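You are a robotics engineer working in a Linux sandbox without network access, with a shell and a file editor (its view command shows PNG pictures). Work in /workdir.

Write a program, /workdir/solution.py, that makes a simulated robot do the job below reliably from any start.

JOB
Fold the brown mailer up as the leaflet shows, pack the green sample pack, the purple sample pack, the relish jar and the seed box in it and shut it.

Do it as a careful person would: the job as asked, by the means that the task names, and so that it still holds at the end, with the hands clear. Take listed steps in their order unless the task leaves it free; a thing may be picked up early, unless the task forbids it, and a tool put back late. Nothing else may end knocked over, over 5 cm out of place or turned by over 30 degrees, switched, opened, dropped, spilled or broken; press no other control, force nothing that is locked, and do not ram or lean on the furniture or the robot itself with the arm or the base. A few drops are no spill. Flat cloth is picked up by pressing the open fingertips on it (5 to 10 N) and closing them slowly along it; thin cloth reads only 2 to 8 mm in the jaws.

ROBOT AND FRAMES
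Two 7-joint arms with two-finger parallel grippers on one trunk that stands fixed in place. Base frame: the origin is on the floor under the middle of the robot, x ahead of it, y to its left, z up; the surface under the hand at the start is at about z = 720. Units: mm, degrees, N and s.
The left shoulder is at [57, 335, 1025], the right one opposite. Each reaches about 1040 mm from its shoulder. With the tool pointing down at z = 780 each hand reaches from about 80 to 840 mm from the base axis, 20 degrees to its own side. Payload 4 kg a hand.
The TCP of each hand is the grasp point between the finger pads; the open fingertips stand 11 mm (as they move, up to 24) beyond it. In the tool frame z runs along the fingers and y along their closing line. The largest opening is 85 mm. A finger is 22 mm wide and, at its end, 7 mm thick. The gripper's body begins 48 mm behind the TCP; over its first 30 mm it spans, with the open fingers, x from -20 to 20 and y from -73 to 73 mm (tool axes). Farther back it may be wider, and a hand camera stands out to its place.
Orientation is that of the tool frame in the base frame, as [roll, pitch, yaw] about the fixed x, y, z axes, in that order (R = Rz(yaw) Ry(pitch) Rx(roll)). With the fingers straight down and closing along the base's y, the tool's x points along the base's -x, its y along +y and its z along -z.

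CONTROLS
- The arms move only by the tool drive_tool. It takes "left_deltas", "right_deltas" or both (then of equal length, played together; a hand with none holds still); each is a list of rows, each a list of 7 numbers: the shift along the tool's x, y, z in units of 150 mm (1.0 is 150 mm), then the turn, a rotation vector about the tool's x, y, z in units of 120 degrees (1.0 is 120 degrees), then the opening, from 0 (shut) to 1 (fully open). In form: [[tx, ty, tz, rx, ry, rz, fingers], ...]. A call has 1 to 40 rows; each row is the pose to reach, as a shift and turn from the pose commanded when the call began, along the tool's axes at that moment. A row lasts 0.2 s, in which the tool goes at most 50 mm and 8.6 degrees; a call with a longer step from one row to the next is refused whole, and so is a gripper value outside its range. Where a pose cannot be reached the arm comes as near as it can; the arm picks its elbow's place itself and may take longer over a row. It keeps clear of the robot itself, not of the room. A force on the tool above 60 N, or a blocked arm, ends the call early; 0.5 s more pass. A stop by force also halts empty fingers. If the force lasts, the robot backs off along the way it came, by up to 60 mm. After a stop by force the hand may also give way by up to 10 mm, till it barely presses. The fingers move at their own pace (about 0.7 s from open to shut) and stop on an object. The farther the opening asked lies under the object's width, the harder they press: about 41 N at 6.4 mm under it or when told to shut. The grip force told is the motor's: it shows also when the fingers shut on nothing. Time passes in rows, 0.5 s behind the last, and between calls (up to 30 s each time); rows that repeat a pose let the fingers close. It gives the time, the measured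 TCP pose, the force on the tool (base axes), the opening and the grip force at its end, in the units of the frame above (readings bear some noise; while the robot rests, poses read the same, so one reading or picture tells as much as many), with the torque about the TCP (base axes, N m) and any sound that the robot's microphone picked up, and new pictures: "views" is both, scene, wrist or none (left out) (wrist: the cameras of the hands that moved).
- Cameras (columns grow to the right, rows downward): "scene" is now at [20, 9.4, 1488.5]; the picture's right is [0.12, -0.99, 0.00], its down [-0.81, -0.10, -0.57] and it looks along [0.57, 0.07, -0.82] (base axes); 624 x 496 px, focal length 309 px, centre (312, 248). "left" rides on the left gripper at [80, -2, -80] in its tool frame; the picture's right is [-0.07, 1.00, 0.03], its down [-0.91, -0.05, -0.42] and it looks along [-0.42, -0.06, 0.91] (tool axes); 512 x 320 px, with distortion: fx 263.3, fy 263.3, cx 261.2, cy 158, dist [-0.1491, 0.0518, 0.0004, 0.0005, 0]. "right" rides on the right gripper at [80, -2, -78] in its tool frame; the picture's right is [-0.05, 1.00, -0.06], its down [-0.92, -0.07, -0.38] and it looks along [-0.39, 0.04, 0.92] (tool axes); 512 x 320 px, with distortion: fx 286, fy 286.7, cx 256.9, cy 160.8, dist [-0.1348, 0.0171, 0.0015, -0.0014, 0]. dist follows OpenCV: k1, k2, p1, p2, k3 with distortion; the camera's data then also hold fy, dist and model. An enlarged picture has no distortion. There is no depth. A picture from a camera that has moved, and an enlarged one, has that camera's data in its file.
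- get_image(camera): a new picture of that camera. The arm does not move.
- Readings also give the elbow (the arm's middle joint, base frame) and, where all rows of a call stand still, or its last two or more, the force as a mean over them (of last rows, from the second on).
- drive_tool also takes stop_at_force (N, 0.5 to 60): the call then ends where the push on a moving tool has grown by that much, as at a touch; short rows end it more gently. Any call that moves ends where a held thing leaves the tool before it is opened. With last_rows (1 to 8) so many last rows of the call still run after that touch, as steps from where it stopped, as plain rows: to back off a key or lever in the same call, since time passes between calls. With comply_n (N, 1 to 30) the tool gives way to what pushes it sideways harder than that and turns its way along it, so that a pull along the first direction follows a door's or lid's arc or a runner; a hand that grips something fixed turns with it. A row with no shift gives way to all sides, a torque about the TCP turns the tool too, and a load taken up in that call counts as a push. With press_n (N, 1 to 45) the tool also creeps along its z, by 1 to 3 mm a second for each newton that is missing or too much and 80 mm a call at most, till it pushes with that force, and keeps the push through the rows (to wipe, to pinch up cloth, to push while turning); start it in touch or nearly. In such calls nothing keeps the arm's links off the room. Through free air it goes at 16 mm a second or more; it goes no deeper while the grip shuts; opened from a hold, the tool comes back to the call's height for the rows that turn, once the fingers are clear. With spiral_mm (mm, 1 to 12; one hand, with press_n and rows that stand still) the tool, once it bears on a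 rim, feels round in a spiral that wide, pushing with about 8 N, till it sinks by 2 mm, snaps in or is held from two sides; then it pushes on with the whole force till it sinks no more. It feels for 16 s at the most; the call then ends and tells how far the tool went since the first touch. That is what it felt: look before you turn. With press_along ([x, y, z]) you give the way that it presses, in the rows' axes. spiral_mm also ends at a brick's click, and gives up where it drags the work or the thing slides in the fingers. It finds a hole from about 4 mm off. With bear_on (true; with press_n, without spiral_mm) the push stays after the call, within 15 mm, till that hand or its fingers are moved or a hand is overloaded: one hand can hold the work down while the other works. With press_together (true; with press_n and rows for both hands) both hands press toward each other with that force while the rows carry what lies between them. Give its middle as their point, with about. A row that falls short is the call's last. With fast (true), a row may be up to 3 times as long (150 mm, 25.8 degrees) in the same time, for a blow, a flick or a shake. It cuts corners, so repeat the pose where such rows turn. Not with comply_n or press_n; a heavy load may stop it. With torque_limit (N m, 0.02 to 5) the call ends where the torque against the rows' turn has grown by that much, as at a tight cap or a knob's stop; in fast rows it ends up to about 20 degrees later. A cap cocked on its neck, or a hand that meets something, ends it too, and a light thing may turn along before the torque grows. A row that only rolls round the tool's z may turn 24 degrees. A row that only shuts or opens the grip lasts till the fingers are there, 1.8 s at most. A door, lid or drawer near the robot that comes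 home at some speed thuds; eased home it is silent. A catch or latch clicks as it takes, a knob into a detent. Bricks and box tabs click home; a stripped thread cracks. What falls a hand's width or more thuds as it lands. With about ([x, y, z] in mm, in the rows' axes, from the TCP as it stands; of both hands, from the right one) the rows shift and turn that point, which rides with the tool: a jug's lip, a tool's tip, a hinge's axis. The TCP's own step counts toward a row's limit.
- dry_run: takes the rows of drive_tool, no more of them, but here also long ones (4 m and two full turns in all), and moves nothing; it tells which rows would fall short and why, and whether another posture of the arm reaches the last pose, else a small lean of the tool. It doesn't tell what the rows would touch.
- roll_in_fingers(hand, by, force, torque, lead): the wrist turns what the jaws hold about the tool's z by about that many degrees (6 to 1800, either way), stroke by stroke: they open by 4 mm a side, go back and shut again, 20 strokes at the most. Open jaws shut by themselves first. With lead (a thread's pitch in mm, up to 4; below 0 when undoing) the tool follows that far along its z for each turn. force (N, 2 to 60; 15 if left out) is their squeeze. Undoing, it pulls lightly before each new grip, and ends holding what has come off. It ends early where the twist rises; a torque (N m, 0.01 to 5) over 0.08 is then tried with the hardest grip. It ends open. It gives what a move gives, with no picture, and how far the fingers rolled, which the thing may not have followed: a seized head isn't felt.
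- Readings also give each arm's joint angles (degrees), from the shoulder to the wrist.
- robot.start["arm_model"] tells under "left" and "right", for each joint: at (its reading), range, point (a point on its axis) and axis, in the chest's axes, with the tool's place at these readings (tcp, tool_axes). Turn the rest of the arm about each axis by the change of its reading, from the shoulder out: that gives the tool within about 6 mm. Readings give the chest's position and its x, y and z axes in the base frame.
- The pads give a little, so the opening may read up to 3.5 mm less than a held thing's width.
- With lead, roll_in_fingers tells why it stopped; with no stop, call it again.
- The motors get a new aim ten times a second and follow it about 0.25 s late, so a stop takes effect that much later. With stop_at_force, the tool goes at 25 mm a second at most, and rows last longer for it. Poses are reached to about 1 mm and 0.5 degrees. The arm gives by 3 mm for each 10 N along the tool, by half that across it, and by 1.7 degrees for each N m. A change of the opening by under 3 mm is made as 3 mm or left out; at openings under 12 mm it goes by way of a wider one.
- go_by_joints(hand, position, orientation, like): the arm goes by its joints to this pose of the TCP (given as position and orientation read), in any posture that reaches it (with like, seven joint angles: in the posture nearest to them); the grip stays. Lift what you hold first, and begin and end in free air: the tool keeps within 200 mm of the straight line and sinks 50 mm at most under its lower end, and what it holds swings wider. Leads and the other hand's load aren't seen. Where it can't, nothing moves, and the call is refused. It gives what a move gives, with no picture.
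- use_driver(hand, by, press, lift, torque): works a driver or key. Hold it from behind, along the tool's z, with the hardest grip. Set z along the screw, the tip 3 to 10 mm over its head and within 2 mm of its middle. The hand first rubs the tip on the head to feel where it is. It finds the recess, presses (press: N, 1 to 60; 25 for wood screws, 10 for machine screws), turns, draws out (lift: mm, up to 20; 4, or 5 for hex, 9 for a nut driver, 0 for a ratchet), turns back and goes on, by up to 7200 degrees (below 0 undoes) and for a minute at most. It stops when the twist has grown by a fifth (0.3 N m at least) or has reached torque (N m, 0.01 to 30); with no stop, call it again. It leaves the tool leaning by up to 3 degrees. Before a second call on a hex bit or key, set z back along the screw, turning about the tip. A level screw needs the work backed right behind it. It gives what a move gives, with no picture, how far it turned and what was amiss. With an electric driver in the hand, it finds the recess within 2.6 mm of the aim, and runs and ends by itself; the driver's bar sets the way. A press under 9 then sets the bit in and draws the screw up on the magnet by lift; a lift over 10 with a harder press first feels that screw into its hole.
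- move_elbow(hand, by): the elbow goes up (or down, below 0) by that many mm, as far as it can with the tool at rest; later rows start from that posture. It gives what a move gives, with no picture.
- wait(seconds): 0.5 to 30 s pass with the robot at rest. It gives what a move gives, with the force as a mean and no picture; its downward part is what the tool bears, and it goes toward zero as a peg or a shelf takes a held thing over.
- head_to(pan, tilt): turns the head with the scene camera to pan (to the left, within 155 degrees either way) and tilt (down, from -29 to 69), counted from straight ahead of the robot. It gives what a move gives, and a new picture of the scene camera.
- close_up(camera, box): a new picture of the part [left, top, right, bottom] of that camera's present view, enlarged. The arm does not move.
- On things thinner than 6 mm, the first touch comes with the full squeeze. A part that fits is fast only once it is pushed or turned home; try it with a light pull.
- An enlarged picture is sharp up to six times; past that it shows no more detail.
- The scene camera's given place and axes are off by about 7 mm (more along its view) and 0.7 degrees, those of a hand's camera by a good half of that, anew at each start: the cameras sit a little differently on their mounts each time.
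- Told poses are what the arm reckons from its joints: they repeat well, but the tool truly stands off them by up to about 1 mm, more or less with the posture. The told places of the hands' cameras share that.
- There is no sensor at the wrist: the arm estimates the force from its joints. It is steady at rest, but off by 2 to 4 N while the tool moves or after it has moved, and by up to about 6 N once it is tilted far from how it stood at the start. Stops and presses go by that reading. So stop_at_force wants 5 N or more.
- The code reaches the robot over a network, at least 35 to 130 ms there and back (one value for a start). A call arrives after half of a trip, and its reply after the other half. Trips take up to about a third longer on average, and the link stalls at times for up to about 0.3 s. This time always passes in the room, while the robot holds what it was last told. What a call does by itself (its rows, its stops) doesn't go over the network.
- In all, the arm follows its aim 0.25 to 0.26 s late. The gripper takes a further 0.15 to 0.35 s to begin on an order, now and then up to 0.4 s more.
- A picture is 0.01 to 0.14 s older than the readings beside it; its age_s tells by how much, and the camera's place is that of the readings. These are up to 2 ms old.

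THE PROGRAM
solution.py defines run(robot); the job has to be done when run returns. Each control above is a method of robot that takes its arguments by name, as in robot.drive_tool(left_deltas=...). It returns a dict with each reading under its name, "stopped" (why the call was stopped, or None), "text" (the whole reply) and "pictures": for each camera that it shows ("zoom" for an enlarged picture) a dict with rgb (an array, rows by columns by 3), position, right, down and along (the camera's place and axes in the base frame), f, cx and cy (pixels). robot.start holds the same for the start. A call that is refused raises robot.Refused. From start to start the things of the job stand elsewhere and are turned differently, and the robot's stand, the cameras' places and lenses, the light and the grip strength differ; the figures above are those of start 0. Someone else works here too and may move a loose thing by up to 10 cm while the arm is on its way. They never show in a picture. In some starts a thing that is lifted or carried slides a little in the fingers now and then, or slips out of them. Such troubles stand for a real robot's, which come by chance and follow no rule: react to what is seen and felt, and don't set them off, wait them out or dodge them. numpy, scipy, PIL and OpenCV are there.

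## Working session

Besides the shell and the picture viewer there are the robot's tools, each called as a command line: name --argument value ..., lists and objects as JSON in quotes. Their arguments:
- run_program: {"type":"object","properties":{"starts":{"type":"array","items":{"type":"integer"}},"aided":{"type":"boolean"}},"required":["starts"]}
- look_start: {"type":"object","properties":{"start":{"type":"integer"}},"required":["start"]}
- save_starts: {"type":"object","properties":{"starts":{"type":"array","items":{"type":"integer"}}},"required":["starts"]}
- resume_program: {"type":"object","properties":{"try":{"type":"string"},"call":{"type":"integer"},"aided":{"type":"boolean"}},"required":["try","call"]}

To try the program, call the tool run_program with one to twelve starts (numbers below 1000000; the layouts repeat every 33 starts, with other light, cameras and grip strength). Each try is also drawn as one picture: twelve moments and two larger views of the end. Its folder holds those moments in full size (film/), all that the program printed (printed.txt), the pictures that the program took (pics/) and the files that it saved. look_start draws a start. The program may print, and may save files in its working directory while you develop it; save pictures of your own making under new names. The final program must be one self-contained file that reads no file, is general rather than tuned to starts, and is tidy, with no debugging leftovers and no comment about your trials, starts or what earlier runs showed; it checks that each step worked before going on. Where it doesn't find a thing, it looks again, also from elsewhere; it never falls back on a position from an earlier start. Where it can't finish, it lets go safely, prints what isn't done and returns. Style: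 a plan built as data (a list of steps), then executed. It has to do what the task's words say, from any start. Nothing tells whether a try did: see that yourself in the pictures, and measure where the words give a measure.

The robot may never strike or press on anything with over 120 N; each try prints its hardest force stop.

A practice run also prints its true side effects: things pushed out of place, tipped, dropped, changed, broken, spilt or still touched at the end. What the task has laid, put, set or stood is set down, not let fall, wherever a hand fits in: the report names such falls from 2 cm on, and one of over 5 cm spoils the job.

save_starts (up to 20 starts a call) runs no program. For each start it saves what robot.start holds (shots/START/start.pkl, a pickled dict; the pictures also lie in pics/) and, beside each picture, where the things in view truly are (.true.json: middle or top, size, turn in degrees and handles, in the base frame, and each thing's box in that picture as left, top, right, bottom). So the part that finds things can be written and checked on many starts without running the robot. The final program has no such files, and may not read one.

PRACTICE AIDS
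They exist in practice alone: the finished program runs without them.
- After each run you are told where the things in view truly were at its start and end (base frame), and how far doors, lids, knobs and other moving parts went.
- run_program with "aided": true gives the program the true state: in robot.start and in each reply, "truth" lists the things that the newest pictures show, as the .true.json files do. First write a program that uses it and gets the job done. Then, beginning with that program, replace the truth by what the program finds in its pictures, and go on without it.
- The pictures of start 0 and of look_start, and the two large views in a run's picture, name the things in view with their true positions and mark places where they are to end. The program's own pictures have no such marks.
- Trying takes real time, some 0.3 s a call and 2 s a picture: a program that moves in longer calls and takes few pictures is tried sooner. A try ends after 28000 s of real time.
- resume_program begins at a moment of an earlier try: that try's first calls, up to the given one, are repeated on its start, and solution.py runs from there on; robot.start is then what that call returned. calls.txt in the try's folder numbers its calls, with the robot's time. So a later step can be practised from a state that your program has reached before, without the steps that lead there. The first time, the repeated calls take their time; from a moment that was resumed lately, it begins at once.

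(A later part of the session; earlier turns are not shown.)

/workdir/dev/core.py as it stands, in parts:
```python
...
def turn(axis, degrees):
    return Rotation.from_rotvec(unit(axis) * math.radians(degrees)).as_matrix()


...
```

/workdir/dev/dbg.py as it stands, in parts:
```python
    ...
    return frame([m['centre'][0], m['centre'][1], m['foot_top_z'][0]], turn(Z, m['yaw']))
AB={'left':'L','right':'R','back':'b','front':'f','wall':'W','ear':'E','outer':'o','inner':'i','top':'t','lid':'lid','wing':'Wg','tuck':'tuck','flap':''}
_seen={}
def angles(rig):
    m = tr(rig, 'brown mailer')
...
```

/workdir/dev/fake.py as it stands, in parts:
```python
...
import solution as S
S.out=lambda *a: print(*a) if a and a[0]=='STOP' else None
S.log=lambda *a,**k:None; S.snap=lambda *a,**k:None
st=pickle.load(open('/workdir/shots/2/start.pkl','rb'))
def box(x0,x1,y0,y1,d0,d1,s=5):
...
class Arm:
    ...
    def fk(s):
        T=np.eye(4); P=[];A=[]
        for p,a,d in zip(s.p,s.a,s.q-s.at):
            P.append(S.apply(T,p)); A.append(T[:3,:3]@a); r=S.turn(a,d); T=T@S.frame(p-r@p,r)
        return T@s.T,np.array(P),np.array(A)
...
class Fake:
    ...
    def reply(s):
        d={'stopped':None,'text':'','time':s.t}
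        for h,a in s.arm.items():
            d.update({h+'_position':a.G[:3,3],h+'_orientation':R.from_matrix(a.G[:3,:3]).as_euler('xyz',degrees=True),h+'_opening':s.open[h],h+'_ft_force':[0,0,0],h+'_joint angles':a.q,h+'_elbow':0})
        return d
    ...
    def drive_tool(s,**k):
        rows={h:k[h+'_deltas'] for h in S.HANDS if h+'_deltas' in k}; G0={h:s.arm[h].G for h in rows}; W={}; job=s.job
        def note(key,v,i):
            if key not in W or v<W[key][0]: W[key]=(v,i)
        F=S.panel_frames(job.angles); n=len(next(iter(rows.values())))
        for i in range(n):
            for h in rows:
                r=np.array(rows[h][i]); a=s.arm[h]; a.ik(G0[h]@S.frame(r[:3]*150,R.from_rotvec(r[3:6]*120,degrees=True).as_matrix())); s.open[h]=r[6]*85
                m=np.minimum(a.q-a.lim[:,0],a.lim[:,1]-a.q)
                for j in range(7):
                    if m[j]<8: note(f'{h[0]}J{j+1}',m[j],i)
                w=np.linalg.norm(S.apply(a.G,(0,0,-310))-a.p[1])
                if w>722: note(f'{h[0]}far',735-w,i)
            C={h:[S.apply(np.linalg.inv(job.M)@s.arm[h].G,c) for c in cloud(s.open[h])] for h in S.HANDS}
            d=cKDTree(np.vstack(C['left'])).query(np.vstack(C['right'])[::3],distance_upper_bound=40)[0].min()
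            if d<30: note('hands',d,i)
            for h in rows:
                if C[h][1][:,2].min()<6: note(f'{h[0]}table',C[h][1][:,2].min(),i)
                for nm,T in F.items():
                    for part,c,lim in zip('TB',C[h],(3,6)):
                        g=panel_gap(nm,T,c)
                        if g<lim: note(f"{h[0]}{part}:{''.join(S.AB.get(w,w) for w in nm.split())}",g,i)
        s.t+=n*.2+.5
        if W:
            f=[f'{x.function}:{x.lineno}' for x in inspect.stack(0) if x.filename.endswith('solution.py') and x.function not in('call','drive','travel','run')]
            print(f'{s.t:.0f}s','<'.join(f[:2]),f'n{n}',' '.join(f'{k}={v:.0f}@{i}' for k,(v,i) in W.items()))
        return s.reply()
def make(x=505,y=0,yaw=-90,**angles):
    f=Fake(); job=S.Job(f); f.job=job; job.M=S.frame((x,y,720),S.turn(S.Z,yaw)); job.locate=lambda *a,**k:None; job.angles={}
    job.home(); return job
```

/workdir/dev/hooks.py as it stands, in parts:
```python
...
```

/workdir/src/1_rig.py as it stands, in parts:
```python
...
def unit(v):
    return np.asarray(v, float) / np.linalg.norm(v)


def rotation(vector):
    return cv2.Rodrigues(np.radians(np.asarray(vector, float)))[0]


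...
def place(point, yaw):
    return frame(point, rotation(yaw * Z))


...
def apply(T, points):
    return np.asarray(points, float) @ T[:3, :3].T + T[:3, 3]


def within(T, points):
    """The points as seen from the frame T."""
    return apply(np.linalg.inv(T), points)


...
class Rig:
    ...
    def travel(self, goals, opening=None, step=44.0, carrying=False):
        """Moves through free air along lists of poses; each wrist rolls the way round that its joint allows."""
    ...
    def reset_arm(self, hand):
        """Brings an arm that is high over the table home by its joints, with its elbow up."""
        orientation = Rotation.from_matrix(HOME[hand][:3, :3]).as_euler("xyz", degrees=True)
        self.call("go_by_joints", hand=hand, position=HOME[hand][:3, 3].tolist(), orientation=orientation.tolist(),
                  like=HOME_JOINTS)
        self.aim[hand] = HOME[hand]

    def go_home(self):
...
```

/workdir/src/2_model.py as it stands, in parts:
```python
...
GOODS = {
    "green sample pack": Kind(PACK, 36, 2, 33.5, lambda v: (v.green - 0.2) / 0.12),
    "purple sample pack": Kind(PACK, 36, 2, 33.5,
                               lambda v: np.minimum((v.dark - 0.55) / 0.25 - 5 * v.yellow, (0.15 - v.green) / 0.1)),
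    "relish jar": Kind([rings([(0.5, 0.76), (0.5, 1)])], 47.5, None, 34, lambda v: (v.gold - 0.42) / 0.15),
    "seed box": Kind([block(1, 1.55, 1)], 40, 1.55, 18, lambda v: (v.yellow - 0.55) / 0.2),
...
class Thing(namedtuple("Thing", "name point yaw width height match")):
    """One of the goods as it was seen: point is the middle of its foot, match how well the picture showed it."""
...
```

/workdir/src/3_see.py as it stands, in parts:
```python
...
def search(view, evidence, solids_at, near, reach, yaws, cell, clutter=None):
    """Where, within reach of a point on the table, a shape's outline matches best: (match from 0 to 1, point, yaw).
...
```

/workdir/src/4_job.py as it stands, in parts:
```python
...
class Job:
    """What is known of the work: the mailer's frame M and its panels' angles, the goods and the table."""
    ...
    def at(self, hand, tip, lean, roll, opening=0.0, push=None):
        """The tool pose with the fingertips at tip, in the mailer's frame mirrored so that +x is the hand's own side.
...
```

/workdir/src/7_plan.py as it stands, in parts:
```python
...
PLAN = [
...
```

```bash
@contextlib.contextmanager
def front_wall_held(job, hand, height=26, bear=8):
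    """The hand grips the standing front wall and bears it down on the table; this gives the pose in which it does."""
    rig = job.rig
    rig.travel({hand: [front_grip(job, hand, *p) for p in ((130, 40), (72, 30), (70, 6), (height, 5))]}, 26)
    rig.drive({hand: [(front_grip(job, hand, height), 0)]})
    if not 1.2 < rig.opening(hand) < 6:
        raise Trouble("the front wall is not in the fingers")
    rig.drive({hand: [front_grip(job, hand, height - bear)]}, step=4)
    yield rig.aim[hand]
    rig.drive({hand: [front_grip(job, hand, height)]}, step=4)
    rig.set_jaws(hand, 26)
    rig.drive({hand: [front_grip(job, hand, *p) for p in ((height + 3, 6), (70, 6), (72, 30), (130, 50))]})


def slide_to(job, spot):
    """Slides the mailer by its front wall to the near spot or the work spot."""
    with front_wall_held(job, "right", bear=0):
        job.M = getattr(job, spot).copy()
        job.rig.drive({"right": [front_grip(job, "right", 26)]}, step=10, spin=3)


# ---------------------------------------------------------------------------------------------------- folding

GIVE_PER_NEWTON = 0.52
SETTING_TIME = 7


class Press(namedtuple("Press", "point lean roll force")):
    """The left hand's fingertips holding the flat card down at a point."""

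    def over(self, job, *heights):
        return [job.at("left", (*self.point, z), self.lean, self.roll) for z in heights]

    def down(self, job):
        return job.at("left", (*self.point, CARD - self.force * GIVE_PER_NEWTON), self.lean, self.roll, push=-Z)


def pry(job, hand, hinge, outward, length, roll, press, top, holding):
    """Lifts a flat panel by pushing a fingertip against its cut edge and swinging that up about the hinge.

    press is how far the finger aims past the edge. The other hand, in the pose holding, braces against the push.
    """
    rig, other, hinge, outward = job.rig, OTHER[hand], np.array([*hinge, 0.0]), np.array([*outward, 0.0])

    def edge(angle, beyond=0, offset=0):
        tip = hinge + (length + beyond) * (cos(angle) * outward + sin(angle) * Z) + offset
        return job.at(hand, tip, (0, 0), roll, push=-outward)

    brace = frame(0.65 * press * job.M[:3, :3] @ (outward * [SIDE[hand], 1, 1])) @ holding
    rig.travel({hand: [edge(0, 10, 80 * Z), edge(0, 10, 10 * Z)]}, 0)
    rig.drive({hand: [edge(0, 7, -2.5 * Z)], other: [holding]}, step=7)
    rig.drive({hand: [edge(0, -press, -2.5 * Z)], other: [brace]}, step=4)
    rig.drive({hand: [edge(angle, 0, -press * outward) for angle in range(0, top + 1, 3)]})
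    rig.drive({hand: [edge(top - 5, 6), edge(top - 17, 21)], other: [holding]}, step=15)


def raise_front(job, top=165):
    rig, press = job.rig, Press((-15, 25), (33, 0), 180, 42)

    def under(angle, radius=45):
        inward = np.array([0, sin(angle), cos(angle)])
        tip = np.array([55, -56.5 - radius * cos(angle), CARD / 2 + radius * sin(angle)]) - CARD / 2 * inward
        return job.at("right", tip, (20, np.interp(angle, (20, 110), (0, -15))), 180, push=inward if angle > 70 else Y)

    rig.travel({"left": press.over(job, 100, 14)}, 0)
    if job.angles["front wall"] < 12:
        pry(job, "right", (45, -56.5), (0, -1), 57.5, 180, 17, 45, press.down(job))
    else:
        rig.drive({"left": [press.down(job)]}, step=7)
        rig.travel({"right": [under(45, 130)]}, 0)
    rig.travel({"right": [under(15, 72), under(6, 65)]})
    rig.drive({"right": [under(angle) for angle in np.linspace(8, top, 22)]}, step=8)
    rig.wait(SETTING_TIME)
    rig.drive({"right": [under(angle) for angle in np.linspace(top, 65, 9)] + [under(60, 100)]})
    rig.drive({"left": press.over(job, 0, 12, 40, 100)})


def crease_tuck(job):
    """Bends the tuck flap up a little, so that a fingertip can get under the lid."""
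    press = Press((-40, 135), (35, 0), 170, 42)
    job.rig.travel({"left": press.over(job, 100, 14)}, 0)
    pry(job, "right", (45, 224.2), (0, 1), 51.3, 0, 15, 54, press.down(job))
    job.rig.drive({"left": press.over(job, 0, 12, 40, 100), "right": [frame(80 * Z) @ job.rig.aim["right"]]}, step=20)


def raise_back(job, top=165):
    """Swings the lid and the back wall over from under the tuck flap, then pushes the wall itself further."""
    rig, press = job.rig, Press((145, -25), (45, 0), 170, 38)

    def behind(angle, radius, lean, x=10, proud=0.0):
        inward = np.array([0, -sin(angle), cos(angle)])
        tip = np.array([x, 56.5 + radius * cos(angle), CARD / 2 + radius * sin(angle)]) - proud * inward
        return job.at("right", tip, (15, lean), 0, push=inward if proud or angle > 75 else -Y)

    def on_wall(angle):
        return behind(angle, 45, 23, -10, CARD / 2)

    rig.travel({"left": press.over(job, 100, 14),
                "right": [job.at("right", (220, 270, 130), (15, 0), 0), behind(10, 232, 0), behind(4, 225, 0)]}, 0)
    rig.drive({"left": [press.down(job)], "right": [behind(1, 220, 0)]}, step=8)
    rig.drive({"right": [behind(*s) for s in (
        (1, 210, 0), (8, 203, 0), (16, 198, 5), (30, 191, 10), (45, 190, 15), (60, 192, 15), (75, 194, 15),
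        (90, 196, 10), (110, 198, 0), (125, 199, 0), (142, 200, 0))]}, step=14)
    rig.wait(5)
    rig.drive({"right": [behind(a, 200, lean) for a, lean in ((125, 0), (110, 0), (95, 5), (80, 15), (62, 20))]}, step=30)
    rig.travel({"right": [job.at("right", (0, 150, 40), (15, 20), 0)]})
    rig.drive({"right": [on_wall(angle) for angle in np.linspace(60, top, 15)]}, step=15)
    rig.wait(SETTING_TIME)
    rig.drive({"right": [on_wall(angle) for angle in np.linspace(top, 65, 9)]
               + [job.at("right", (20, 125, 70), (15, 15), 0), job.at("right", (250, 125, 140), (15, 5), 0)]})
    rig.drive({"left": press.over(job, 0, 12, 40, 100)})


def fold_ears(job, hand, top=168):
    """Sweeps the back ear and then the front ear of one side inward."""
    def on_ear(back, angle, radius=38):
        along, inward = np.array([cos(angle), -back * sin(angle), 0]), np.array([-sin(angle), -back * cos(angle), 0])
        lean = (42, np.interp(angle, (100, top), (-10, -27))) if back > 0 else (25, 0)
        return job.at(hand, (95, back * 58.5, 26) + radius * along - CARD / 2 * inward, lean, 180, push=inward)

    with front_wall_held(job, OTHER[hand]):
        for end, back in (("back", 1), ("front", -1)):
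            now = job.angles[f"{hand} {end} ear"]
            if now >= EAR_RANGE[0]:
                continue
            start, aside = min(now, -25), job.at(hand, (190, 0, 70), (35, 0), 180)
            job.rig.travel({hand: [aside, on_ear(back, start - 10, 100), on_ear(back, start - 28, 47)]}, 0)
            job.rig.drive({hand: [on_ear(back, angle) for angle in np.linspace(start - 10, top, 21)]}, step=10)
            job.rig.drive({hand: [on_ear(back, angle) for angle in np.linspace(top, 50, 9)] + [aside]}, step=20)


def on_side(job, hand, x, z, lean, opening=0.0):
    """A station for the fingers that work on that hand's side wall."""
    return job.at(hand, (x, -8, z), (lean, -6), 180, opening), opening


def raise_side(job, hand):
    """Pries the inner wall up, gets under it and lifts the whole side till it stands."""
    rig = job.rig
    with front_wall_held(job, OTHER[hand]) as holding:
        if job.angles[f"{hand} inner wall"] < 18:
            pry(job, hand, (163.1, -29), (1, 0), 57.4, 150, 16, 54, holding)
        rig.travel({hand: [on_side(job, hand, *s)[0] for s in ((243, 30, 10), (235, 6, 10))]}, 0)
        rig.drive({hand: [on_side(job, hand, *s) for s in (
            (215, 12, 10), (201, 38, 10), (180, 60, 15), (156, 78, 20), (132, 89, 25), (108, 94, 30), (82, 94, 30),
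            (70, 91, 30))]}, step=12)
        rig.drive({hand: [on_side(job, hand, *s) for s in ((108, 96, 30), (135, 92, 30), (195, 85, 30))]}, step=25)


def seat_back(job, hand):
    """Pushes the back wall upright by the lid's wing, so that its ear lies below the side wall's top."""
    def finger(x, y):
        return job.at(hand, (x, y, 122), (45, 0), 170)

    job.rig.travel({hand: [finger(195, 60), finger(180, 125), finger(112, 125)]}, 0)
    job.rig.drive({hand: [finger(112, 44)]}, step=12)
    job.rig.drive({hand: [finger(112, 85), finger(195, 85)]})


def roll_side(job, hand):
    """Rolls the inner wall over the ears and presses it down till its tabs click into the base."""
    rig = job.rig

    def fingers(*stations):
        return {hand: [on_side(job, hand, *s) for s in stations]}

    def astride(inner, outer):
        (x, z), (dx, dz) = np.add(inner, outer) / 2, np.subtract(outer, inner)
        return x, z, -bearing((dx, dz)), math.hypot(dx, dz)

    with front_wall_held(job, OTHER[hand]) as holding:
        if not job.locked:
            foot = job.M @ frame((0, -56.5, 0))
            rig.drive({OTHER[hand]: [foot @ frame((0, 0, 0), rotation(2.5 * X)) @ np.linalg.inv(foot) @ holding]})
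        seat_back(job, hand)
        rig.travel({hand: [on_side(job, hand, 200, 80, 35)[0]]})
        rig.drive(fingers((172, 52, 42), (150, 52, 45), (125, 65, 45), (103, 68, 45)), step=20)
        rig.drive(fingers((94, 63, 40), (90, 57, 35), (91, 52, 15)), step=4, spin=4)
        rig.wait(2)
        rig.drive(fingers((100, 70, 15), (170, 85, 35)), step=25)
        seat_back(job, hand)
        clicks = rig.clicks
        rig.drive(fingers((195, 110, 40), astride((131, 109), (170, 70))), step=30)
        rig.drive(fingers(astride((89, 75), (130, 30)), astride((73, 84), (113, 34)), astride((62, 86), (100, 35)),
                          astride((54, 64), (100, 35))), step=12)
        rig.drive(fingers(astride((57, 42), (100, 32)), astride((63, 29), (100, 28)), astride((75, 27), (100, 27))),
                  step=5, spin=4)
        for inner, z in ((83, 29), (89, 32)):
            rig.drive(fingers(astride((inner, z), (100, z))))
        rig.drive(fingers((94.8, 32, 0, 8)))
        rolled = rig.opening(hand) < 13
        if rolled:
            rig.drive(fingers((94.8, 10, 0, 8), (94.8, 10, 0, 8), (94.8, 24, 0, 8)), step=4)
        rig.set_jaws(hand, 30)
        rig.drive({hand: [job.at(hand, (95, -15, 78), (0, -6), 180)]})
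        if not rolled:
            raise Trouble("the inner wall does not close on the ears")
        rig.drive(fingers((95, 72, 0)))
        if rig.opening(hand) > 1.5:
            raise Trouble("the side wall sprang open")
        rig.drive(fingers((95, 44, 0), (95, 44, 0), (95, 70, 0)), step=4)
        rig.drive({hand: [job.at(hand, (110, -25, 110), (10, -6), 180)]})
        if rig.clicks > clicks:
            job.locked.add(hand)
            job.angles.update({f"{hand} {panel}": 90.0 for panel in SIDE_PANELS})


# ---------------------------------------------------------------------------------------------------- the lid

LID_HINGE, LID_LENGTH, TUCK_LENGTH = np.array([56.5, 59.5]), 109.7, 51.3
# As the lid comes down: its angle, that of the tuck flap, and the lean of the hand that leads both.
SHUTTING = np.array([(0, 92, 20), (15, 95, 8), (30, 98, -5), (45, 105, -18), (57, 113, -28), (68, 111, -35)])


def on_lid(lid, height, depth=0.0):
    """(y, z) of the point this far up the lid and this far in front of its middle plane."""
    return LID_HINGE + height * np.array([-sin(lid), cos(lid)]) - depth * np.array([cos(lid), sin(lid)])


def on_tuck(lid, tuck, radius):
    """(y, z) of the point on the tuck flap's outer face this far from its hinge."""
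    return on_lid(lid, LID_LENGTH + radius * cos(tuck) + CARD / 2 * sin(tuck), radius * sin(tuck) - CARD / 2 * cos(tuck))


def fold_wing(job, hand, top=179):
    rig = job.rig

    def on_wing(angle, radius=40):
        along, inward = np.array([cos(angle), -sin(angle), 0]), np.array([-sin(angle), -cos(angle), 0])
        share = np.interp(angle, (40, 150), (0, 1))
        return job.at(hand, (87, 56.5, 113) + radius * along - CARD / 2 * inward, (58, -50 * share), 90 - 18 * share,
                      push=inward)

    aside = job.at(hand, (190, 20, 130), (58, 0), 90)
    with front_wall_held(job, OTHER[hand], WALL_GRIP_OVER_GOODS):
        rig.travel({hand: [aside, job.at(hand, (180, 90, 120), (58, 0), 90), on_wing(-25, 46)]}, 0)
        rig.drive({hand: [on_wing(angle) for angle in np.linspace(-5, top, 22)]}, step=10)
        rig.wait(SETTING_TIME)
        rig.drive({hand: [on_wing(angle) for angle in np.linspace(top, 60, 8)] + [aside]}, step=15)


def fold_tuck(job, top=100):
    """Bends the tuck flap forward by pressing down on its cut edge."""
    def on_edge(tuck, rise=0):
        y, z = on_tuck(np.interp(tuck, (40, 70), (-3, -1)), tuck, TUCK_LENGTH) + (2, -2)
        return job.at("right", (25, y, z + rise), (15, 0), 180)

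    now = job.angles["tuck flap"]
    job.rig.travel({"right": [job.at("right", (170, 0, 270), (20, 0), 170), on_edge(now, 30), on_edge(now, 6)]}, 0)
    job.rig.drive({"right": [on_edge(tuck) for tuck in [*np.linspace(now, top, 12), top]]}, step=10)
    job.rig.drive({"right": [on_edge(tuck) for tuck in np.linspace(top, 45, 5)] + [on_edge(45, 20)]}, step=15)


def shut_lid(job):
    """Leads the lid down with the tuck flap bent between the open fingers, while the left hand backs the box."""
    rig, now = job.rig, job.angles["lid"]

    def cage(lid, tuck, lean, slack=0, back=0):
        front, across, normal = on_tuck(lid, tuck, 38), np.array([cos(lean), -sin(lean)]), np.array([cos(lid), sin(lid)])
        opening = (on_lid(lid, 0, -CARD / 2) - front) @ normal / (across @ normal) + slack
        return job.at("right", (10, *(front + across * opening / 2)), (0, lean), 90, opening) @ frame(-back * Z), opening

    def on_top(lid, lean, opening):
        tip = on_lid(lid, 80, -CARD / 2) + opening / 2 * np.array([-cos(lean), sin(lean)])
        return job.at("right", (10, *tip), (0, lean), 90, opening), opening

    def backing(*points):
        return [job.at("left", p, (56, 42), 15, push=-Y) for p in points]

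    lean = np.interp(now, SHUTTING[:, 0], SHUTTING[:, 2])
    with front_wall_held(job, "left", WALL_GRIP_OVER_GOODS) if now < 5 else contextlib.nullcontext():
        if now < 5:
            fold_tuck(job)
        rig.travel({"right": [cage(now, 45, lean - 10, 12, back)[0] for back in (45, 25)]}, 40)
        rig.drive({"right": [cage(now, 50, lean - 8, 10), cage(now, 70, lean - 4, 5), cage(now, 92, lean)]}, 4, 3)
    rig.travel({"left": [job.at("left", (190, -80, 130), (30, 0), 90)]
                + backing((170, 100, 90), (20, 85, 35), (-5, 58.5, 30))}, 0)
    rig.drive({"right": [cage(*station) for station in SHUTTING if station[0] > min(now, 60)]}, 5, 3)
    rig.drive({"right": [on_top(76, -22, 46), on_top(84, -15, 50), on_top(94, -15, 54)]}, 3, 3)
    rig.wait(10)
    job.angles.update({"lid": 90.0, "tuck flap": 90.0})
    rig.travel({"left": backing((20, 85, 35), (170, 100, 110))})
    rig.drive({"right": [on_top(84, -15, 54), on_top(65, -15, 62)]}, step=5)
    rig.drive({"right": [frame(70 * Z) @ rig.aim["right"]]})


E
cat > src/6_goods.py <<'E'
# ---------------------------------------------------------------------------------------------------- the goods

# How each of the goods is held for packing: the fingertips' height over its foot, how far they sit off its middle,
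# the hand's lean, and its turns against the thing. Then where it goes in the box, and from which side it comes in.
Packing = namedtuple("Packing", "height ahead lean turns slot entry")
PACKING = {
    "green sample pack": Packing(22, 0, 18, (90, 270), lambda t: (t.width / 2 - 75, 52 - t.length / 2), (6, -8)),
    "purple sample pack": Packing(22, 0, 18, (90, 270), lambda t: (75 - t.width / 2, 52 - t.length / 2), (-6, -8)),
    "relish jar": Packing(22, 0, 18, range(0, 360, 30), lambda t: (0, 52 - t.width / 2), (0, -7)),
    "seed box": Packing(9, 10, 0, (0, 180), lambda t: (0, t.width / 2 - 47), (0, 0)),
}
WALL_GRIP_OVER_GOODS = 30
CARRY_HEIGHT, OVER_WALL, LOOK_BACK = 44, 68, 75
OUT_OF_THE_WAY = 82


class Grasp(namedtuple("Grasp", "hand turn lean tilt packs")):
    """A way to hold a thing; packs tells whether it can go into the box so."""

    def span(self, thing):
        return thing.width if self.turn % 180 else thing.length

    def pose(self, thing, back=0):
        packing, heading = PACKING[thing.name], thing.yaw + self.turn
        tip = apply(place(thing.point, heading), (packing.ahead * self.packs, 0, packing.height))
        return leaning(tip, heading, self.lean, self.span(thing), self.tilt) @ frame(-back * Z)


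def obstacles(job, name):
    """Points on all that a hand should keep off while it handles that thing. Unknown things count as tall."""
    points = [job.map.clutter[::2] + height * Z for height in range(0, 300, 30)]
    for solid in job.mailer() + [thing.bulk() for thing in job.things.values() if thing.name != name]:
        points += [np.linspace(a, b, 9) for a, b in itertools.combinations(solid, 2)]
    return cKDTree(np.vstack(points))


def strain(grasp, thing, around):
    """How far a grasp is beyond the arm's easy range or comes too near the obstacles; 0 for a sound one."""
    finger = grasp.span(thing) / 2 + 12
    balls = np.array([(0, finger, 0, 15), (0, -finger, 0, 15), (0, 55, -60, 28), (0, -55, -60, 28),
                      (80, 0, -98, 28), (0, 0, -120, 58), (0, 0, -210, 58), (0, 0, -300, 62)])
    total = 0.0
    for T in (grasp.pose(thing), grasp.pose(thing, LOOK_BACK)):
        total += 20 * max(0, -ease(grasp.hand, T))
        total += np.maximum(0, balls[:, 3] - around.query(apply(T, balls[:, :3]), distance_upper_bound=70)[0]).sum()
    return total


def packing_grasps(name):
    return [Grasp(hand, turn, PACKING[name].lean, 0, True) for hand in HANDS for turn in PACKING[name].turns]


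def packing_grasp(job, thing, around):
    """The easiest sound grasp with which the thing can go straight into the box, if there is one."""
    own_side = within(job.work_spot, thing.point)[0]
    sound = [grasp for grasp in packing_grasps(thing.name)
             if own_side * SIDE[grasp.hand] > -60 and strain(grasp, thing, around) == 0]
    return max(sound, key=lambda grasp: ease(grasp.hand, grasp.pose(thing)), default=None)


def blank_distance(job):
    """For each cell of the map, how far it is from where the blank will be moved and folded."""
    frames = [job.M] if job.locked else steering(job, wrap(yaw_of(job.work_spot) - yaw_of(job.M))) + [job.near_spot]
    return job.map.distance_from([np.vstack(mailer_solids(M, FLAT)) for M in frames])


def parking(job, thing, around):
    """A grasp, and the thing as that grasp can set it down: out of the blank's way and ready to be packed."""
    others = job.map.distance_from([other.bulk() for other in job.things.values() if other.name != thing.name])
    free = (job.map.room > 55) & (blank_distance(job) > OUT_OF_THE_WAY + 10) & (others > 65)
    spots = job.map.grid[::3, ::3][free[::3, ::3]]
    spots = sorted(spots, key=lambda p: math.dist(p, thing.point) + 1.5 * math.dist(p, job.work_spot[:3, 3]))
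    turns = range(0, 360, 90 if GOODS[thing.name].length else 30)
    tilts = (0, -18, 18) if thing.length > 1.8 * thing.width else (0,)

    def cost(grasp):
        return (strain(grasp, thing, around) + abs(grasp.lean) / 10 + abs(grasp.tilt) + 40 * (grasp.span(thing) > 67)
                - min(60, ease(grasp.hand, grasp.pose(thing))) / 20)

    grasps = [Grasp(*way, False) for way in itertools.product(HANDS, turns, (15, 0, -15, -28, -40, -50), tilts)]
    for grasp in sorted(grasps, key=cost)[:6]:
        for spot, heading in itertools.product(spots, (90, 120, 60, 150, 30, 0, -30, -60, -90)):
            parked = thing._replace(point=spot, yaw=SIDE[grasp.hand] * heading - grasp.turn)
            if (ease(grasp.hand, grasp.pose(parked)) > 0 and strain(grasp, parked, around) == 0
                    and packing_grasp(job, parked, around)):
                return grasp, parked
    raise Trouble(f"there is no free place for the {thing.name}")


def pick(job, thing, grasp):
    """Looks at the thing from close by, and closes the fingers on it no harder than it takes to hold it."""
    rig, hand, boxed = job.rig, grasp.hand, job.in_box(thing.point)
    rig.travel({hand: [grasp.pose(thing, back) for back in ((170, LOOK_BACK) if boxed else (LOOK_BACK,))]}, FULL_OPENING)
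    seen = job.look_for(thing.name, job.view(hand).balance(job.mailer() + thing.solids()), thing.point, (30, 30))
    if not seen or abs(wrap(seen.yaw - thing.yaw, 180)) > 25:
        raise Trouble(f"the {thing.name} is no longer where it was")
    thing = job.things[thing.name] = seen._replace(yaw=thing.yaw + wrap(seen.yaw - thing.yaw, 180))
    span = grasp.span(thing)
    rig.drive({hand: [(grasp.pose(thing, 40), span + (7 if boxed else 18))]})
    if rig.drive({hand: [grasp.pose(thing)]}, step=5, touch=9):
        raise Trouble(f"a finger met something on its way to the {thing.name}")
    for under in (2.5, 5.6, 8.7):
        rig.set_jaws(hand, span - under)
        if rig.squeeze(hand) > 4.5:
            job.load = grasp, thing
            return thing
    raise Trouble(f"the fingers found no {thing.name}")


def raised(thing, height):
    return thing._replace(point=thing.point + height * Z)


def way_out(job, grasp, thing, entry=(0, 0)):
    """The thing's stations from where it stands to the lane beside the box; with the blank flat, only upward."""
    if not job.locked:
        return [raised(thing, 10), raised(thing, CARRY_HEIGHT)]
    side, (x, y, z) = SIDE[grasp.hand], within(job.M, thing.point)
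    lane = max(290, side * x)

    def station(point, heading=None):
        yaw = thing.yaw if heading is None else side * heading - grasp.turn
        return thing._replace(point=apply(job.M, point), yaw=yaw)

    if not job.in_box(thing.point):
        return [raised(thing, 10), raised(thing, CARRY_HEIGHT), station((side * lane, y, CARRY_HEIGHT))]
    inside = np.add((x, y), entry)
    return [station((x, y, z + 4)), station((*inside, z + 6)),
            station((*(inside - (0, (OVER_WALL - z) * tan(grasp.lean))), OVER_WALL)),
            station((side * 170, -60, OVER_WALL), 150), station((side * 290, -40, CARRY_HEIGHT), 130)]


def set_down(job, goal, entry=(0, 0)):
    """Carries the held thing to where goal shows it, lowers it till it stands, and lets go."""
    (grasp, thing), rig = job.load, job.rig
    hand, boxed = grasp.hand, job.in_box(goal.point)
    way_in = [grasp.pose(t) for t in way_out(job, grasp, goal, entry)[::-1] + [raised(goal, -0.5)]]
    guarded = 3 if boxed else 1
    rig.travel({hand: [grasp.pose(t) for t in way_out(job, grasp, thing)] + way_in[:-guarded]}, step=25, carrying=True)
    if rig.squeeze(hand) < 1.5:
        raise Trouble(f"the {thing.name} slipped out of the fingers")
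    job.load, job.things[thing.name] = (grasp, goal), goal
    touched = rig.drive({hand: way_in[-guarded:]}, step=4, touch=8, carrying=True)
    if touched and boxed and (rig.pose(hand) - grasp.pose(goal))[2, 3] > 14 and not job.in_box(thing.point):
        job.load = grasp, raised(goal, (rig.pose(hand) - grasp.pose(goal))[2, 3])
        set_down(job, thing)
        raise Trouble(f"the {thing.name} met something on its way into the box")
    rig.set_jaws(hand, rig.opening(hand) + (6 if boxed else 16))
    job.load = None
    rig.drive({hand: [rig.aim[hand] @ frame(-back * Z) for back in (10, 25, 50, 150 if boxed else LOOK_BACK)]})


def shift_aside(job, thing):
    grasp, parked = parking(job, thing, obstacles(job, thing.name))
    held = pick(job, thing, grasp)
    set_down(job, held._replace(point=parked.point, yaw=parked.yaw))


def in_the_way(job, name):
    """How far the thing lies inside the room that the blank needs."""
    return max(0.0, OUT_OF_THE_WAY - job.map.value(blank_distance(job), job.things[name].point))


def park(job, name):
    """Sets the thing aside if it is in the blank's way or cannot be packed from where it lies."""
    if in_the_way(job, name) or not packing_grasp(job, job.things[name], obstacles(job, name)):
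        shift_aside(job, job.find(name))


def in_slot(job, thing, turn):
    """The thing as it stands in its place in the box, where the hand's camera faces the front."""
    return thing._replace(point=apply(job.M, (*PACKING[thing.name].slot(thing), CARD)), yaw=yaw_of(job.M) - 90 - turn)


def pack(job, name):
    thing = job.find(name)
    around = obstacles(job, name)
    if not job.in_box(thing.point) and not packing_grasp(job, thing, around):
        shift_aside(job, thing)
        job.rig.go_home()
        thing = job.find(name)
    grasp = packing_grasp(job, thing, around) or min(packing_grasps(name), key=lambda g: strain(g, thing, around))
    set_down(job, in_slot(job, pick(job, thing, grasp), grasp.turn), PACKING[name].entry)


E
cat > src/7_plan.py <<'E'
# ---------------------------------------------------------------------------------------------------- checks
# A check looks at the work and tells how far it is amiss: 0 is right, and up to 1 will do after the last try.

EAR_RANGE = (66, 115)
SIDE_PANELS = ("outer wall", "wall top", "inner wall")


def set_aside(job, name):
    job.find(name)
    return in_the_way(job, name) / 30


def lies_at(job, spot):
    job.locate()
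    goal = getattr(job, spot)
    off = math.dist(apply(job.M, MIDDLE), apply(goal, MIDDLE))
    return max(0, off / 14 - 1, abs(wrap(yaw_of(job.M) - yaw_of(goal))) / 5 - 1)


def folded(job, ranges, also=(), more_views=()):
    """ranges gives the angles that some panels should have; also names others that may have moved."""
    job.locate([*ranges, *also], more_views)
    return max(max(0, low - job.angles[name], job.angles[name] - high) for name, (low, high) in ranges.items()) / 6


def side_locked(job, hand):
    names = [f"{hand} {panel}" for panel in SIDE_PANELS]
    if hand in job.locked and folded(job, {names[0]: (84, 100)}) == 0:
        job.angles[names[0]] = 90.0
        return 0
    job.locked.discard(hand)
    job.locate(names)
    return math.inf


def packed(job, name):
    job.locate()
    thing = job.find(name)
    if not job.in_box(thing.point):
        return math.inf
    goal = in_slot(job, thing, PACKING[name].turns[0])
    askew = abs(wrap(thing.yaw - goal.yaw, 180)) if GOODS[name].length else 0
    return min(1, max(0, math.dist(thing.point, goal.point) - 9, askew - 14))


def lid_shut(job):
    """A lid that stands ajar hardly shows from above, so a hand's camera looks at it from the side."""
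    job.rig.travel({"right": [job.at("right", (150, 40, 120), (45, 0), 180)]}, 0)
    from_the_side = job.view("right")
    job.rig.go_home()
    return folded(job, {"lid": (84, 95)}, ["tuck flap"], [from_the_side])


# ---------------------------------------------------------------------------------------------------- the plan

# act and check are each a function with its arguments. A step without a check raises Trouble by itself.
Step = namedtuple("Step", "what act check tries", defaults=(None, 3))

PLAN = [
    Step("find the mailer", (find_mailer,)),
    Step("find the goods", (find_goods,)),
    *[Step(f"clear the {name} out of the way", (park, name), (set_aside, name), 5) for name in GOODS],
    Step("turn the blank's front to the robot", (steer,), (lies_at, "work_spot"), 6),
    Step("raise the front wall", (raise_front,),
         (folded, {"front wall": (80, 105)}, ["left front ear", "right front ear"])),
    Step("draw the blank near", (slide_to, "near_spot"), (lies_at, "near_spot")),
    Step("crease the tuck flap", (crease_tuck,), (folded, {"tuck flap": (14, 80)})),
    Step("raise the back wall", (raise_back,), (folded, {"back wall": (77, 100)}, ["left back ear", "right back ear"])),
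    Step("slide the mailer back", (slide_to, "work_spot"), (lies_at, "work_spot")),
    *[Step(f"fold the {hand} ears in", (fold_ears, hand),
           (folded, {f"{hand} back ear": EAR_RANGE, f"{hand} front ear": EAR_RANGE}, ["back wall", "front wall"]))
      for hand in HANDS],
    *[Step(f"raise the {hand} side wall", (raise_side, hand),
           (folded, {f"{hand} outer wall": (22, 95)}, [f"{hand} inner wall", "back wall"])) for hand in HANDS],
    *[Step(f"roll the {hand} inner wall in", (roll_side, hand), (side_locked, hand), 4) for hand in HANDS],
    *[Step(f"pack the {name}", (pack, name), (packed, name), 5) for name in GOODS],
    *[Step(f"fold the {hand} wing of the lid", (fold_wing, hand), (folded, {f"{hand} lid wing": (88, 115)}))
      for hand in HANDS],
    Step("tuck the flap in and shut the lid", (shut_lid,), (lid_shut,)),
]


def let_go(job):
    """Sets down what a hand carries, frees the card, and draws both hands up and home."""
    rig = job.rig
    if job.load and rig.squeeze(job.load[0].hand) > 1.5:
        hand = job.load[0].hand
        with contextlib.suppress(Trouble):
            drop = rig.tip(hand)[2] - job.table - PACKING[job.load[1].name].height
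            rig.drive({hand: [frame(-drop * Z) @ rig.aim[hand]]}, step=4, touch=8)
    job.load = None
    for hand in HANDS:
        if rig.aim[hand] is HOME[hand]:
            continue
        with contextlib.suppress(Trouble):
            if rig.opening(hand) > 1.2:
                rig.set_jaws(hand, max(26, rig.opening(hand) + 6))
            rig.drive({hand: [rig.aim[hand] @ frame(-70 * Z)]}, step=15)
            rig.drive({hand: [frame(max(0, job.table + 240 - rig.tip(hand)[2]) * Z) @ rig.aim[hand]]})
    with contextlib.suppress(Trouble):
        rig.go_home()


def carry_out(job, step):
    """Tries a step till its check is content. Tells whether the work can go on."""
    for _ in range(step.tries):
        amiss = math.inf
        try:
            step.act[0](job, *step.act[1:])
            job.rig.go_home()
            amiss = 0
        except Trouble as trouble:
            print(f"Trying to {step.what}: {trouble}")
            let_go(job)
        if step.check:
            try:
                amiss = step.check[0](job, *step.check[1:])
            except Trouble as trouble:
                print(f"After trying to {step.what}: {trouble}")
                let_go(job)
                amiss = math.inf
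        if amiss == 0:
            break
    return amiss <= 1


def run(robot):
    job = Job(robot)
    for number, step in enumerate(PLAN):
        if not carry_out(job, step):
            let_go(job)
            print("Not done: " + "; ".join(left.what for left in PLAN[number:]) + ".")
            return
    print("The mailer is folded, packed and shut.")
E
sed -i 's/^import itertools/import contextlib\nimport itertools/' src/1_rig.py
cat > dev/hooks.py <<'E'


# ---- development hooks
import pickle, sys, time as _time, traceback
np.set_printoptions(precision=1, suppress=True, linewidth=200)
def out(*a):
    with open('log.txt', 'a') as f: print(*a, file=f)
AB={'left':'L','right':'R','back':'b','front':'f','wall':'W','ear':'E','outer':'o','inner':'i','top':'t','lid':'lid','wing':'Wg','tuck':'tuck','flap':'','base':'B'}
def ab(n): return ''.join(AB[w] for w in n.split())
_seen={}; _J=[]; _truth={}; _n=[0,0]
def changes(truth):
    s=[]
    for t in truth or []:
        if t['name']=='brown mailer': k,v='M',f"{t['centre'][0]:.0f},{t['centre'][1]:.0f},{t['centre'][2]:.0f}y{t['yaw']:.0f}t{t['tilt']}"; _truth['M']=t
        elif 'moves' in t and t['name'].startswith('brown'): k,v=ab(t['name'][13:]),f"{t['now']+0.01:.0f}".replace('-0','0'); _truth[k]=t['now']
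        else: continue
        if _seen.get(k,'0')!=v: s.append(f'{k}={v}')
        _seen[k]=v
    for t in truth or []:
        if t['name'] in ('sample pack','relish jar','seed box'):
            v=f"{t['name'][:3]}{[int(c) for c in t['centre']]}y{t['yaw']:.0f}t{t['tilt']}".replace(' ','')
            if v not in _seen: s.append(v); _seen[v]=1
    return ' '.join(s)
_call=Rig.call
def call(self,control,**k):
    r=_call(self,control,**k); _n[1]+=1
    f=sys._getframe(1)
    while f.f_code.co_name in ('drive','travel','wait','set_jaws','view','view_around','reset_arm','<listcomp>','<dictcomp>'): f=f.f_back
    s=f"  #{_n[1]} [{r['time']:.0f}] {f.f_code.co_name}:{f.f_lineno} "; job=_J[0]
    for h in HANDS:
        if h+'_deltas' in k and f.f_code.co_name!='go_home':
            s+=f"{h[0]}{within(job.M,self.tip(h))} F{np.round(self.reading[h+'_ft_force']@job.M[:3,:3]).astype(int)} o{self.opening(h)}/{self.squeeze(h):.0f} "
    s=re.sub(r'(?<=\S) +',' ',s).replace('[ ','[')
    if control=='close_up':
        _n[0]+=1; p=dict(r['pictures']['zoom']); p['rgb']=cv2.imencode('.png',p['rgb'])[1]
        with open('data.pkl','ab') as fh: pickle.dump(dict(n=_n[0],call=_n[1],cam=k['camera'],pic=p,by=f.f_code.co_name,step=_seen.get('step'),truth=r.get('truth'),M=job.M,angles=dict(job.angles),mounts=job.mounts,locked=set(job.locked),things={n:tuple(t) for n,t in job.things.items()}),fh)
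        s+=f"pic{_n[0]} "
    ex=[l[:160] for l in r['text'].split('\n') if l.startswith('heard') or 'out of reach' in l]+([r['stopped'][:90]] if r['stopped'] else [])
    c=changes(r.get('truth'))
    if control!='go_by_joints' or c or ex: out(s+c,*ex)
    return r
Rig.call=call
_locate=Job.locate
def locate(self,panels=(),more_views=()):
    _locate(self,panels,more_views); m=_truth.get('M')
    e=np.r_[self.M[:2,3]-m['centre'][:2],wrap(yaw_of(self.M)-m['yaw'])] if m else np.r_[self.M[:2,3],yaw_of(self.M)]
    out(' LOC',e,f"edge{_seen['edge']:.2f}",*[f"{ab(n)}={self.angles[n]:.0f}"+(f"({_truth[ab(n)]:.0f})" if ab(n) in _truth else '') for n in panels])
Job.locate=locate
_fm=fit_mailer
def fit_mailer(*a):
    r=_fm(*a); _seen['edge']=r[2]; return r
_ft=find_thing
def find_thing(view,name,*a):
    t=_ft(view,name,*a); T=[x for x in _J[0].rig.reading.get('truth') or [] if name.endswith(x['name'])]
    s=f" SEE {name[:4]} {view.camera[0]} {t.point[:2]} y{t.yaw:.0f} w{t.width:.1f} m{t.match:.2f}"
    if T:
        x=min(T,key=lambda x:math.dist(x['centre'][:2],t.point[:2])); s+=f" err{t.point[:2]-x['centre'][:2]} y{wrap(t.yaw-x['yaw'],180)*bool(GOODS[name].length):.0f} w{t.width-x['size'][0]:.1f}"
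    if sys._getframe(1).f_code.co_name!='find_goods' or s not in _seen: out(s)
    _seen[s]=1
    return t
_pick=pick
def pick(job,thing,grasp):
    out(' PICK',thing.name[:4],*grasp); return _pick(job,thing,grasp)
_print=print
def print(*a): out('SAY',*a); _print(*a)
_carry=carry_out
def carry_out(job,step):
    if not _J: _J.append(job)
    _seen['step']=step.what
    out(f"STEP {PLAN.index(step)} #{_n[1]} [{job.rig.reading['time']:.0f}] {step.what}")
    with open('states.pkl','ab') as fh: pickle.dump((PLAN.index(step),_n[1],dict(M=job.M,angles=job.angles,mounts=job.mounts,locked=job.locked,work_spot=job.work_spot,near_spot=job.near_spot),{n:tuple(t) for n,t in job.things.items()},job.map and dict(room=job.map.room.astype('u1').clip(0,120),clutter=job.map.clutter.astype('i2'))),fh)
    try: return _carry(job,step)
    except Exception: out('CRASH',traceback.format_exc()); raise
E
cat > b.sh <<'E'
#!/bin/bash
# ./b.sh [extra files]: development build;  ./b.sh final: the program alone
cd /workdir
if [ "$1" = final ]; then cat src/[1-7]_*.py > solution.py; else cat src/[1-7]_*.py dev/hooks.py "$@" > solution.py; fi
python3 -m py_compile solution.py
E
./b.sh final; wc -l solution.py; python3 -c "import solution"; python3 --version; python3 -m pyflakes solution.py 2>&1 | head; awk 'length>120' solution.py | wc -l
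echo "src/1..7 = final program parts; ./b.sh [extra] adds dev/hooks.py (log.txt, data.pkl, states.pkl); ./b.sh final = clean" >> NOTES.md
```

```text
1443 solution.py
Python 3.13.15
python3.13: No module named pyflakes
8
```

```bash
cd /workdir && python3 - <<'E'
s=open('dev/fake.py').read()
s=s.replace("S.out=lambda *a: print(*a) if a and a[0]=='STOP' else None\nS.log=lambda *a,**k:None; S.snap=lambda *a,**k:None\n","AB={'left':'L','right':'R','back':'b','front':'f','wall':'W','ear':'E','outer':'o','inner':'i','top':'t','lid':'lid','wing':'Wg','tuck':'tuck','flap':''}\nSHOW='TB'\n")
s=s.replace("r=S.turn(a,d)","r=S.rotation(S.unit(a)*d)").replace("S.AB.get","AB.get")
s=s.replace("h+'_ft_force':[0,0,0],","h+'_ft_force':[0,0,0],h+'_finger_force':8,")
s=s.replace("h+'_opening':s.open[h]","h+'_opening':2.8 if s.open[h]==0 and any(x.function=='front_wall_held' for x in inspect.stack(0)) else s.open[h]")
s=s.replace("x.function not in('call','drive','travel','run')","x.function not in('call','drive','travel','run','set_jaws')")
s=s.replace("if g<lim: note","if g<lim and part in SHOW: note")
s=s.replace("        s.t+=n*.2+.5\n","""                for t in job.things.values():
                    if job.load and job.load[1].name==t.name or t.name==getattr(s,'busy',None): continue
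                    q=S.within(S.place(t.point,t.yaw),S.apply(job.M,np.vstack(C[h])))
                    g=np.linalg.norm(np.maximum(0,np.abs(q-[0,0,t.height/2])-[t.width/2,t.length/2,t.height/2]),axis=1).min()
                    if g<4: note(f'{h[0]}:{t.name[:4]}',g,i)
        s.t+=n*.2+.5
""")
s=s[:s.index('def make(')]+'''def make(x=505,y=0,yaw=-90):
    f=Fake(); job=S.Job(f); f.job=job; job.M=S.place((x,y,720),yaw); job.work_spot=job.M.copy(); job.near_spot=S.place((425,y,720),-90)
    for h in S.HANDS: job.rig.reset_arm(h)
    return job
def whole(x,y,only=''):
    job=make(x,y)
    class Map: clutter=np.array([[2000.,0,720]]*2)
    job.map=Map; job.find=lambda n: job.things[n]
    for n,p,yaw,w in zip(S.GOODS,((600,320),(620,-330),(480,330),(480,-330)),(30,-30,0,-90),(38,38,51,43)):
        job.things[n]=S.Thing(n,np.array([p[0],p[1]+y,720.]),yaw,w,S.GOODS[n].height+2,1)
    for st_ in S.PLAN[6:]:
        w=st_.what; h=st_.act[1] if len(st_.act)>1 else None; job.rig.robot.busy=h
        if S.re.search(only,w):
            print('--',w); st_.act[0](job,*st_.act[1:])
        A=job.angles
        if 'front wall' in w: A.update({'front wall':90,'left front ear':-35,'right front ear':-35})
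        if 'crease' in w: A['tuck flap']=32
        if 'back wall' in w: A.update({'back wall':86,'left back ear':-22,'right back ear':-22})
        if 'ears' in w: A.update({h+' back ear':80,h+' front ear':89,'back wall':76})
        if 'side wall' in w: A.update({h+' outer wall':43,h+' inner wall':32})
        if 'roll' in w: A.update({h+' '+p:90 for p in S.SIDE_PANELS}); A['back wall']=89; job.locked.add(h)
        if 'wing' in w: A[h+' lid wing']=96
        job.rig.go_home()
    job.rig.travel({"right": [job.at("right", (150, 40, 120), (45, 0), 180)]}, 0)
if __name__=='__main__':
    SHOW=sys.argv[3] if len(sys.argv)>3 else ''
    whole(float(sys.argv[1]),float(sys.argv[2]),*sys.argv[4:])
'''
open('dev/fake.py','w').write(s)
E
(python3 dev/fake.py 505 -20 TB > /tmp/a.txt 2>&1 &) ; python3 dev/fake.py 485 -70 > /tmp/b.txt 2>&1; sleep 5; cut -c1-200 /tmp/a.txt; grep -v '^--' /tmp/b.txt
```

```text
-- turn the blank's front to the robot
Traceback (most recent call last):
  File "/workdir/dev/fake.py", line 120, in <module>
    whole(float(sys.argv[1]),float(sys.argv[2]),*sys.argv[4:])
    ~~~~~^^^^^^^^^^^^^^^^^^^^^^^^^^^^^^^^^^^^^^^^^^^^^^^^^^^^^
  File "/workdir/dev/fake.py", line 107, in whole
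    print('--',w); st_.act[0](job,*st_.act[1:])
                   ~~~~~~~~~~^^^^^^^^^^^^^^^^^^
  File "/workdir/solution.py", line 828, in steer
    rig.travel(fingers((job.M, 90), (job.M, 12)), 0)
    ~~~~~~~~~~^^^^^^^^^^^^^^^^^^^^^^^^^^^^^^^^^^^^^^
  File "/workdir/solution.py", line 239, in travel
    self.drive({hand: [from_posture(p) for p in path[1:]] for hand, path in paths.items()}, 49, 8.5,
    ~~~~~~~~~~^^^^^^^^^^^^^^^^^^^^^^^^^^^^^^^^^^^^^^^^^^^^^^^^^^^^^^^^^^^^^^^^^^^^^^^^^^^^^^^^^^^^^^
  File "/workdir/solution.py", line 210, in drive
    reply = self.call("drive_tool", **{hand + "_deltas": [self.row(hand, *station) for station in p]
  File "/workdir/solution.py", line 172, in call
    reply = getattr(self.robot, control)(**arguments)
  File "/workdir/dev/fake.py", line 66, in drive_tool
    F=S.panel_frames(job.angles); n=len(next(iter(rows.values())))
TypeError: panel_frames() missing 1 required positional argument: 'angles'
Traceback (most recent call last):
  File "/workdir/dev/fake.py", line 120, in <module>
    whole(float(sys.argv[1]),float(sys.argv[2]),*sys.argv[4:])
    ~~~~~^^^^^^^^^^^^^^^^^^^^^^^^^^^^^^^^^^^^^^^^^^^^^^^^^^^^^
  File "/workdir/dev/fake.py", line 107, in whole
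    print('--',w); st_.act[0](job,*st_.act[1:])
                   ~~~~~~~~~~^^^^^^^^^^^^^^^^^^
  File "/workdir/solution.py", line 828, in steer
    rig.travel(fingers((job.M, 90), (job.M, 12)), 0)
    ~~~~~~~~~~^^^^^^^^^^^^^^^^^^^^^^^^^^^^^^^^^^^^^^
  File "/workdir/solution.py", line 239, in travel
    self.drive({hand: [from_posture(p) for p in path[1:]] for hand, path in paths.items()}, 49, 8.5,
    ~~~~~~~~~~^^^^^^^^^^^^^^^^^^^^^^^^^^^^^^^^^^^^^^^^^^^^^^^^^^^^^^^^^^^^^^^^^^^^^^^^^^^^^^^^^^^^^^
  File "/workdir/solution.py", line 210, in drive
    reply = self.call("drive_tool", **{hand + "_deltas": [self.row(hand, *station) for station in p]
  File "/workdir/solution.py", line 172, in call
    reply = getattr(self.robot, control)(**arguments)
  File "/workdir/dev/fake.py", line 66, in drive_tool
    F=S.panel_frames(job.angles); n=len(next(iter(rows.values())))
TypeError: panel_frames() missing 1 required positional argument: 'angles'
```

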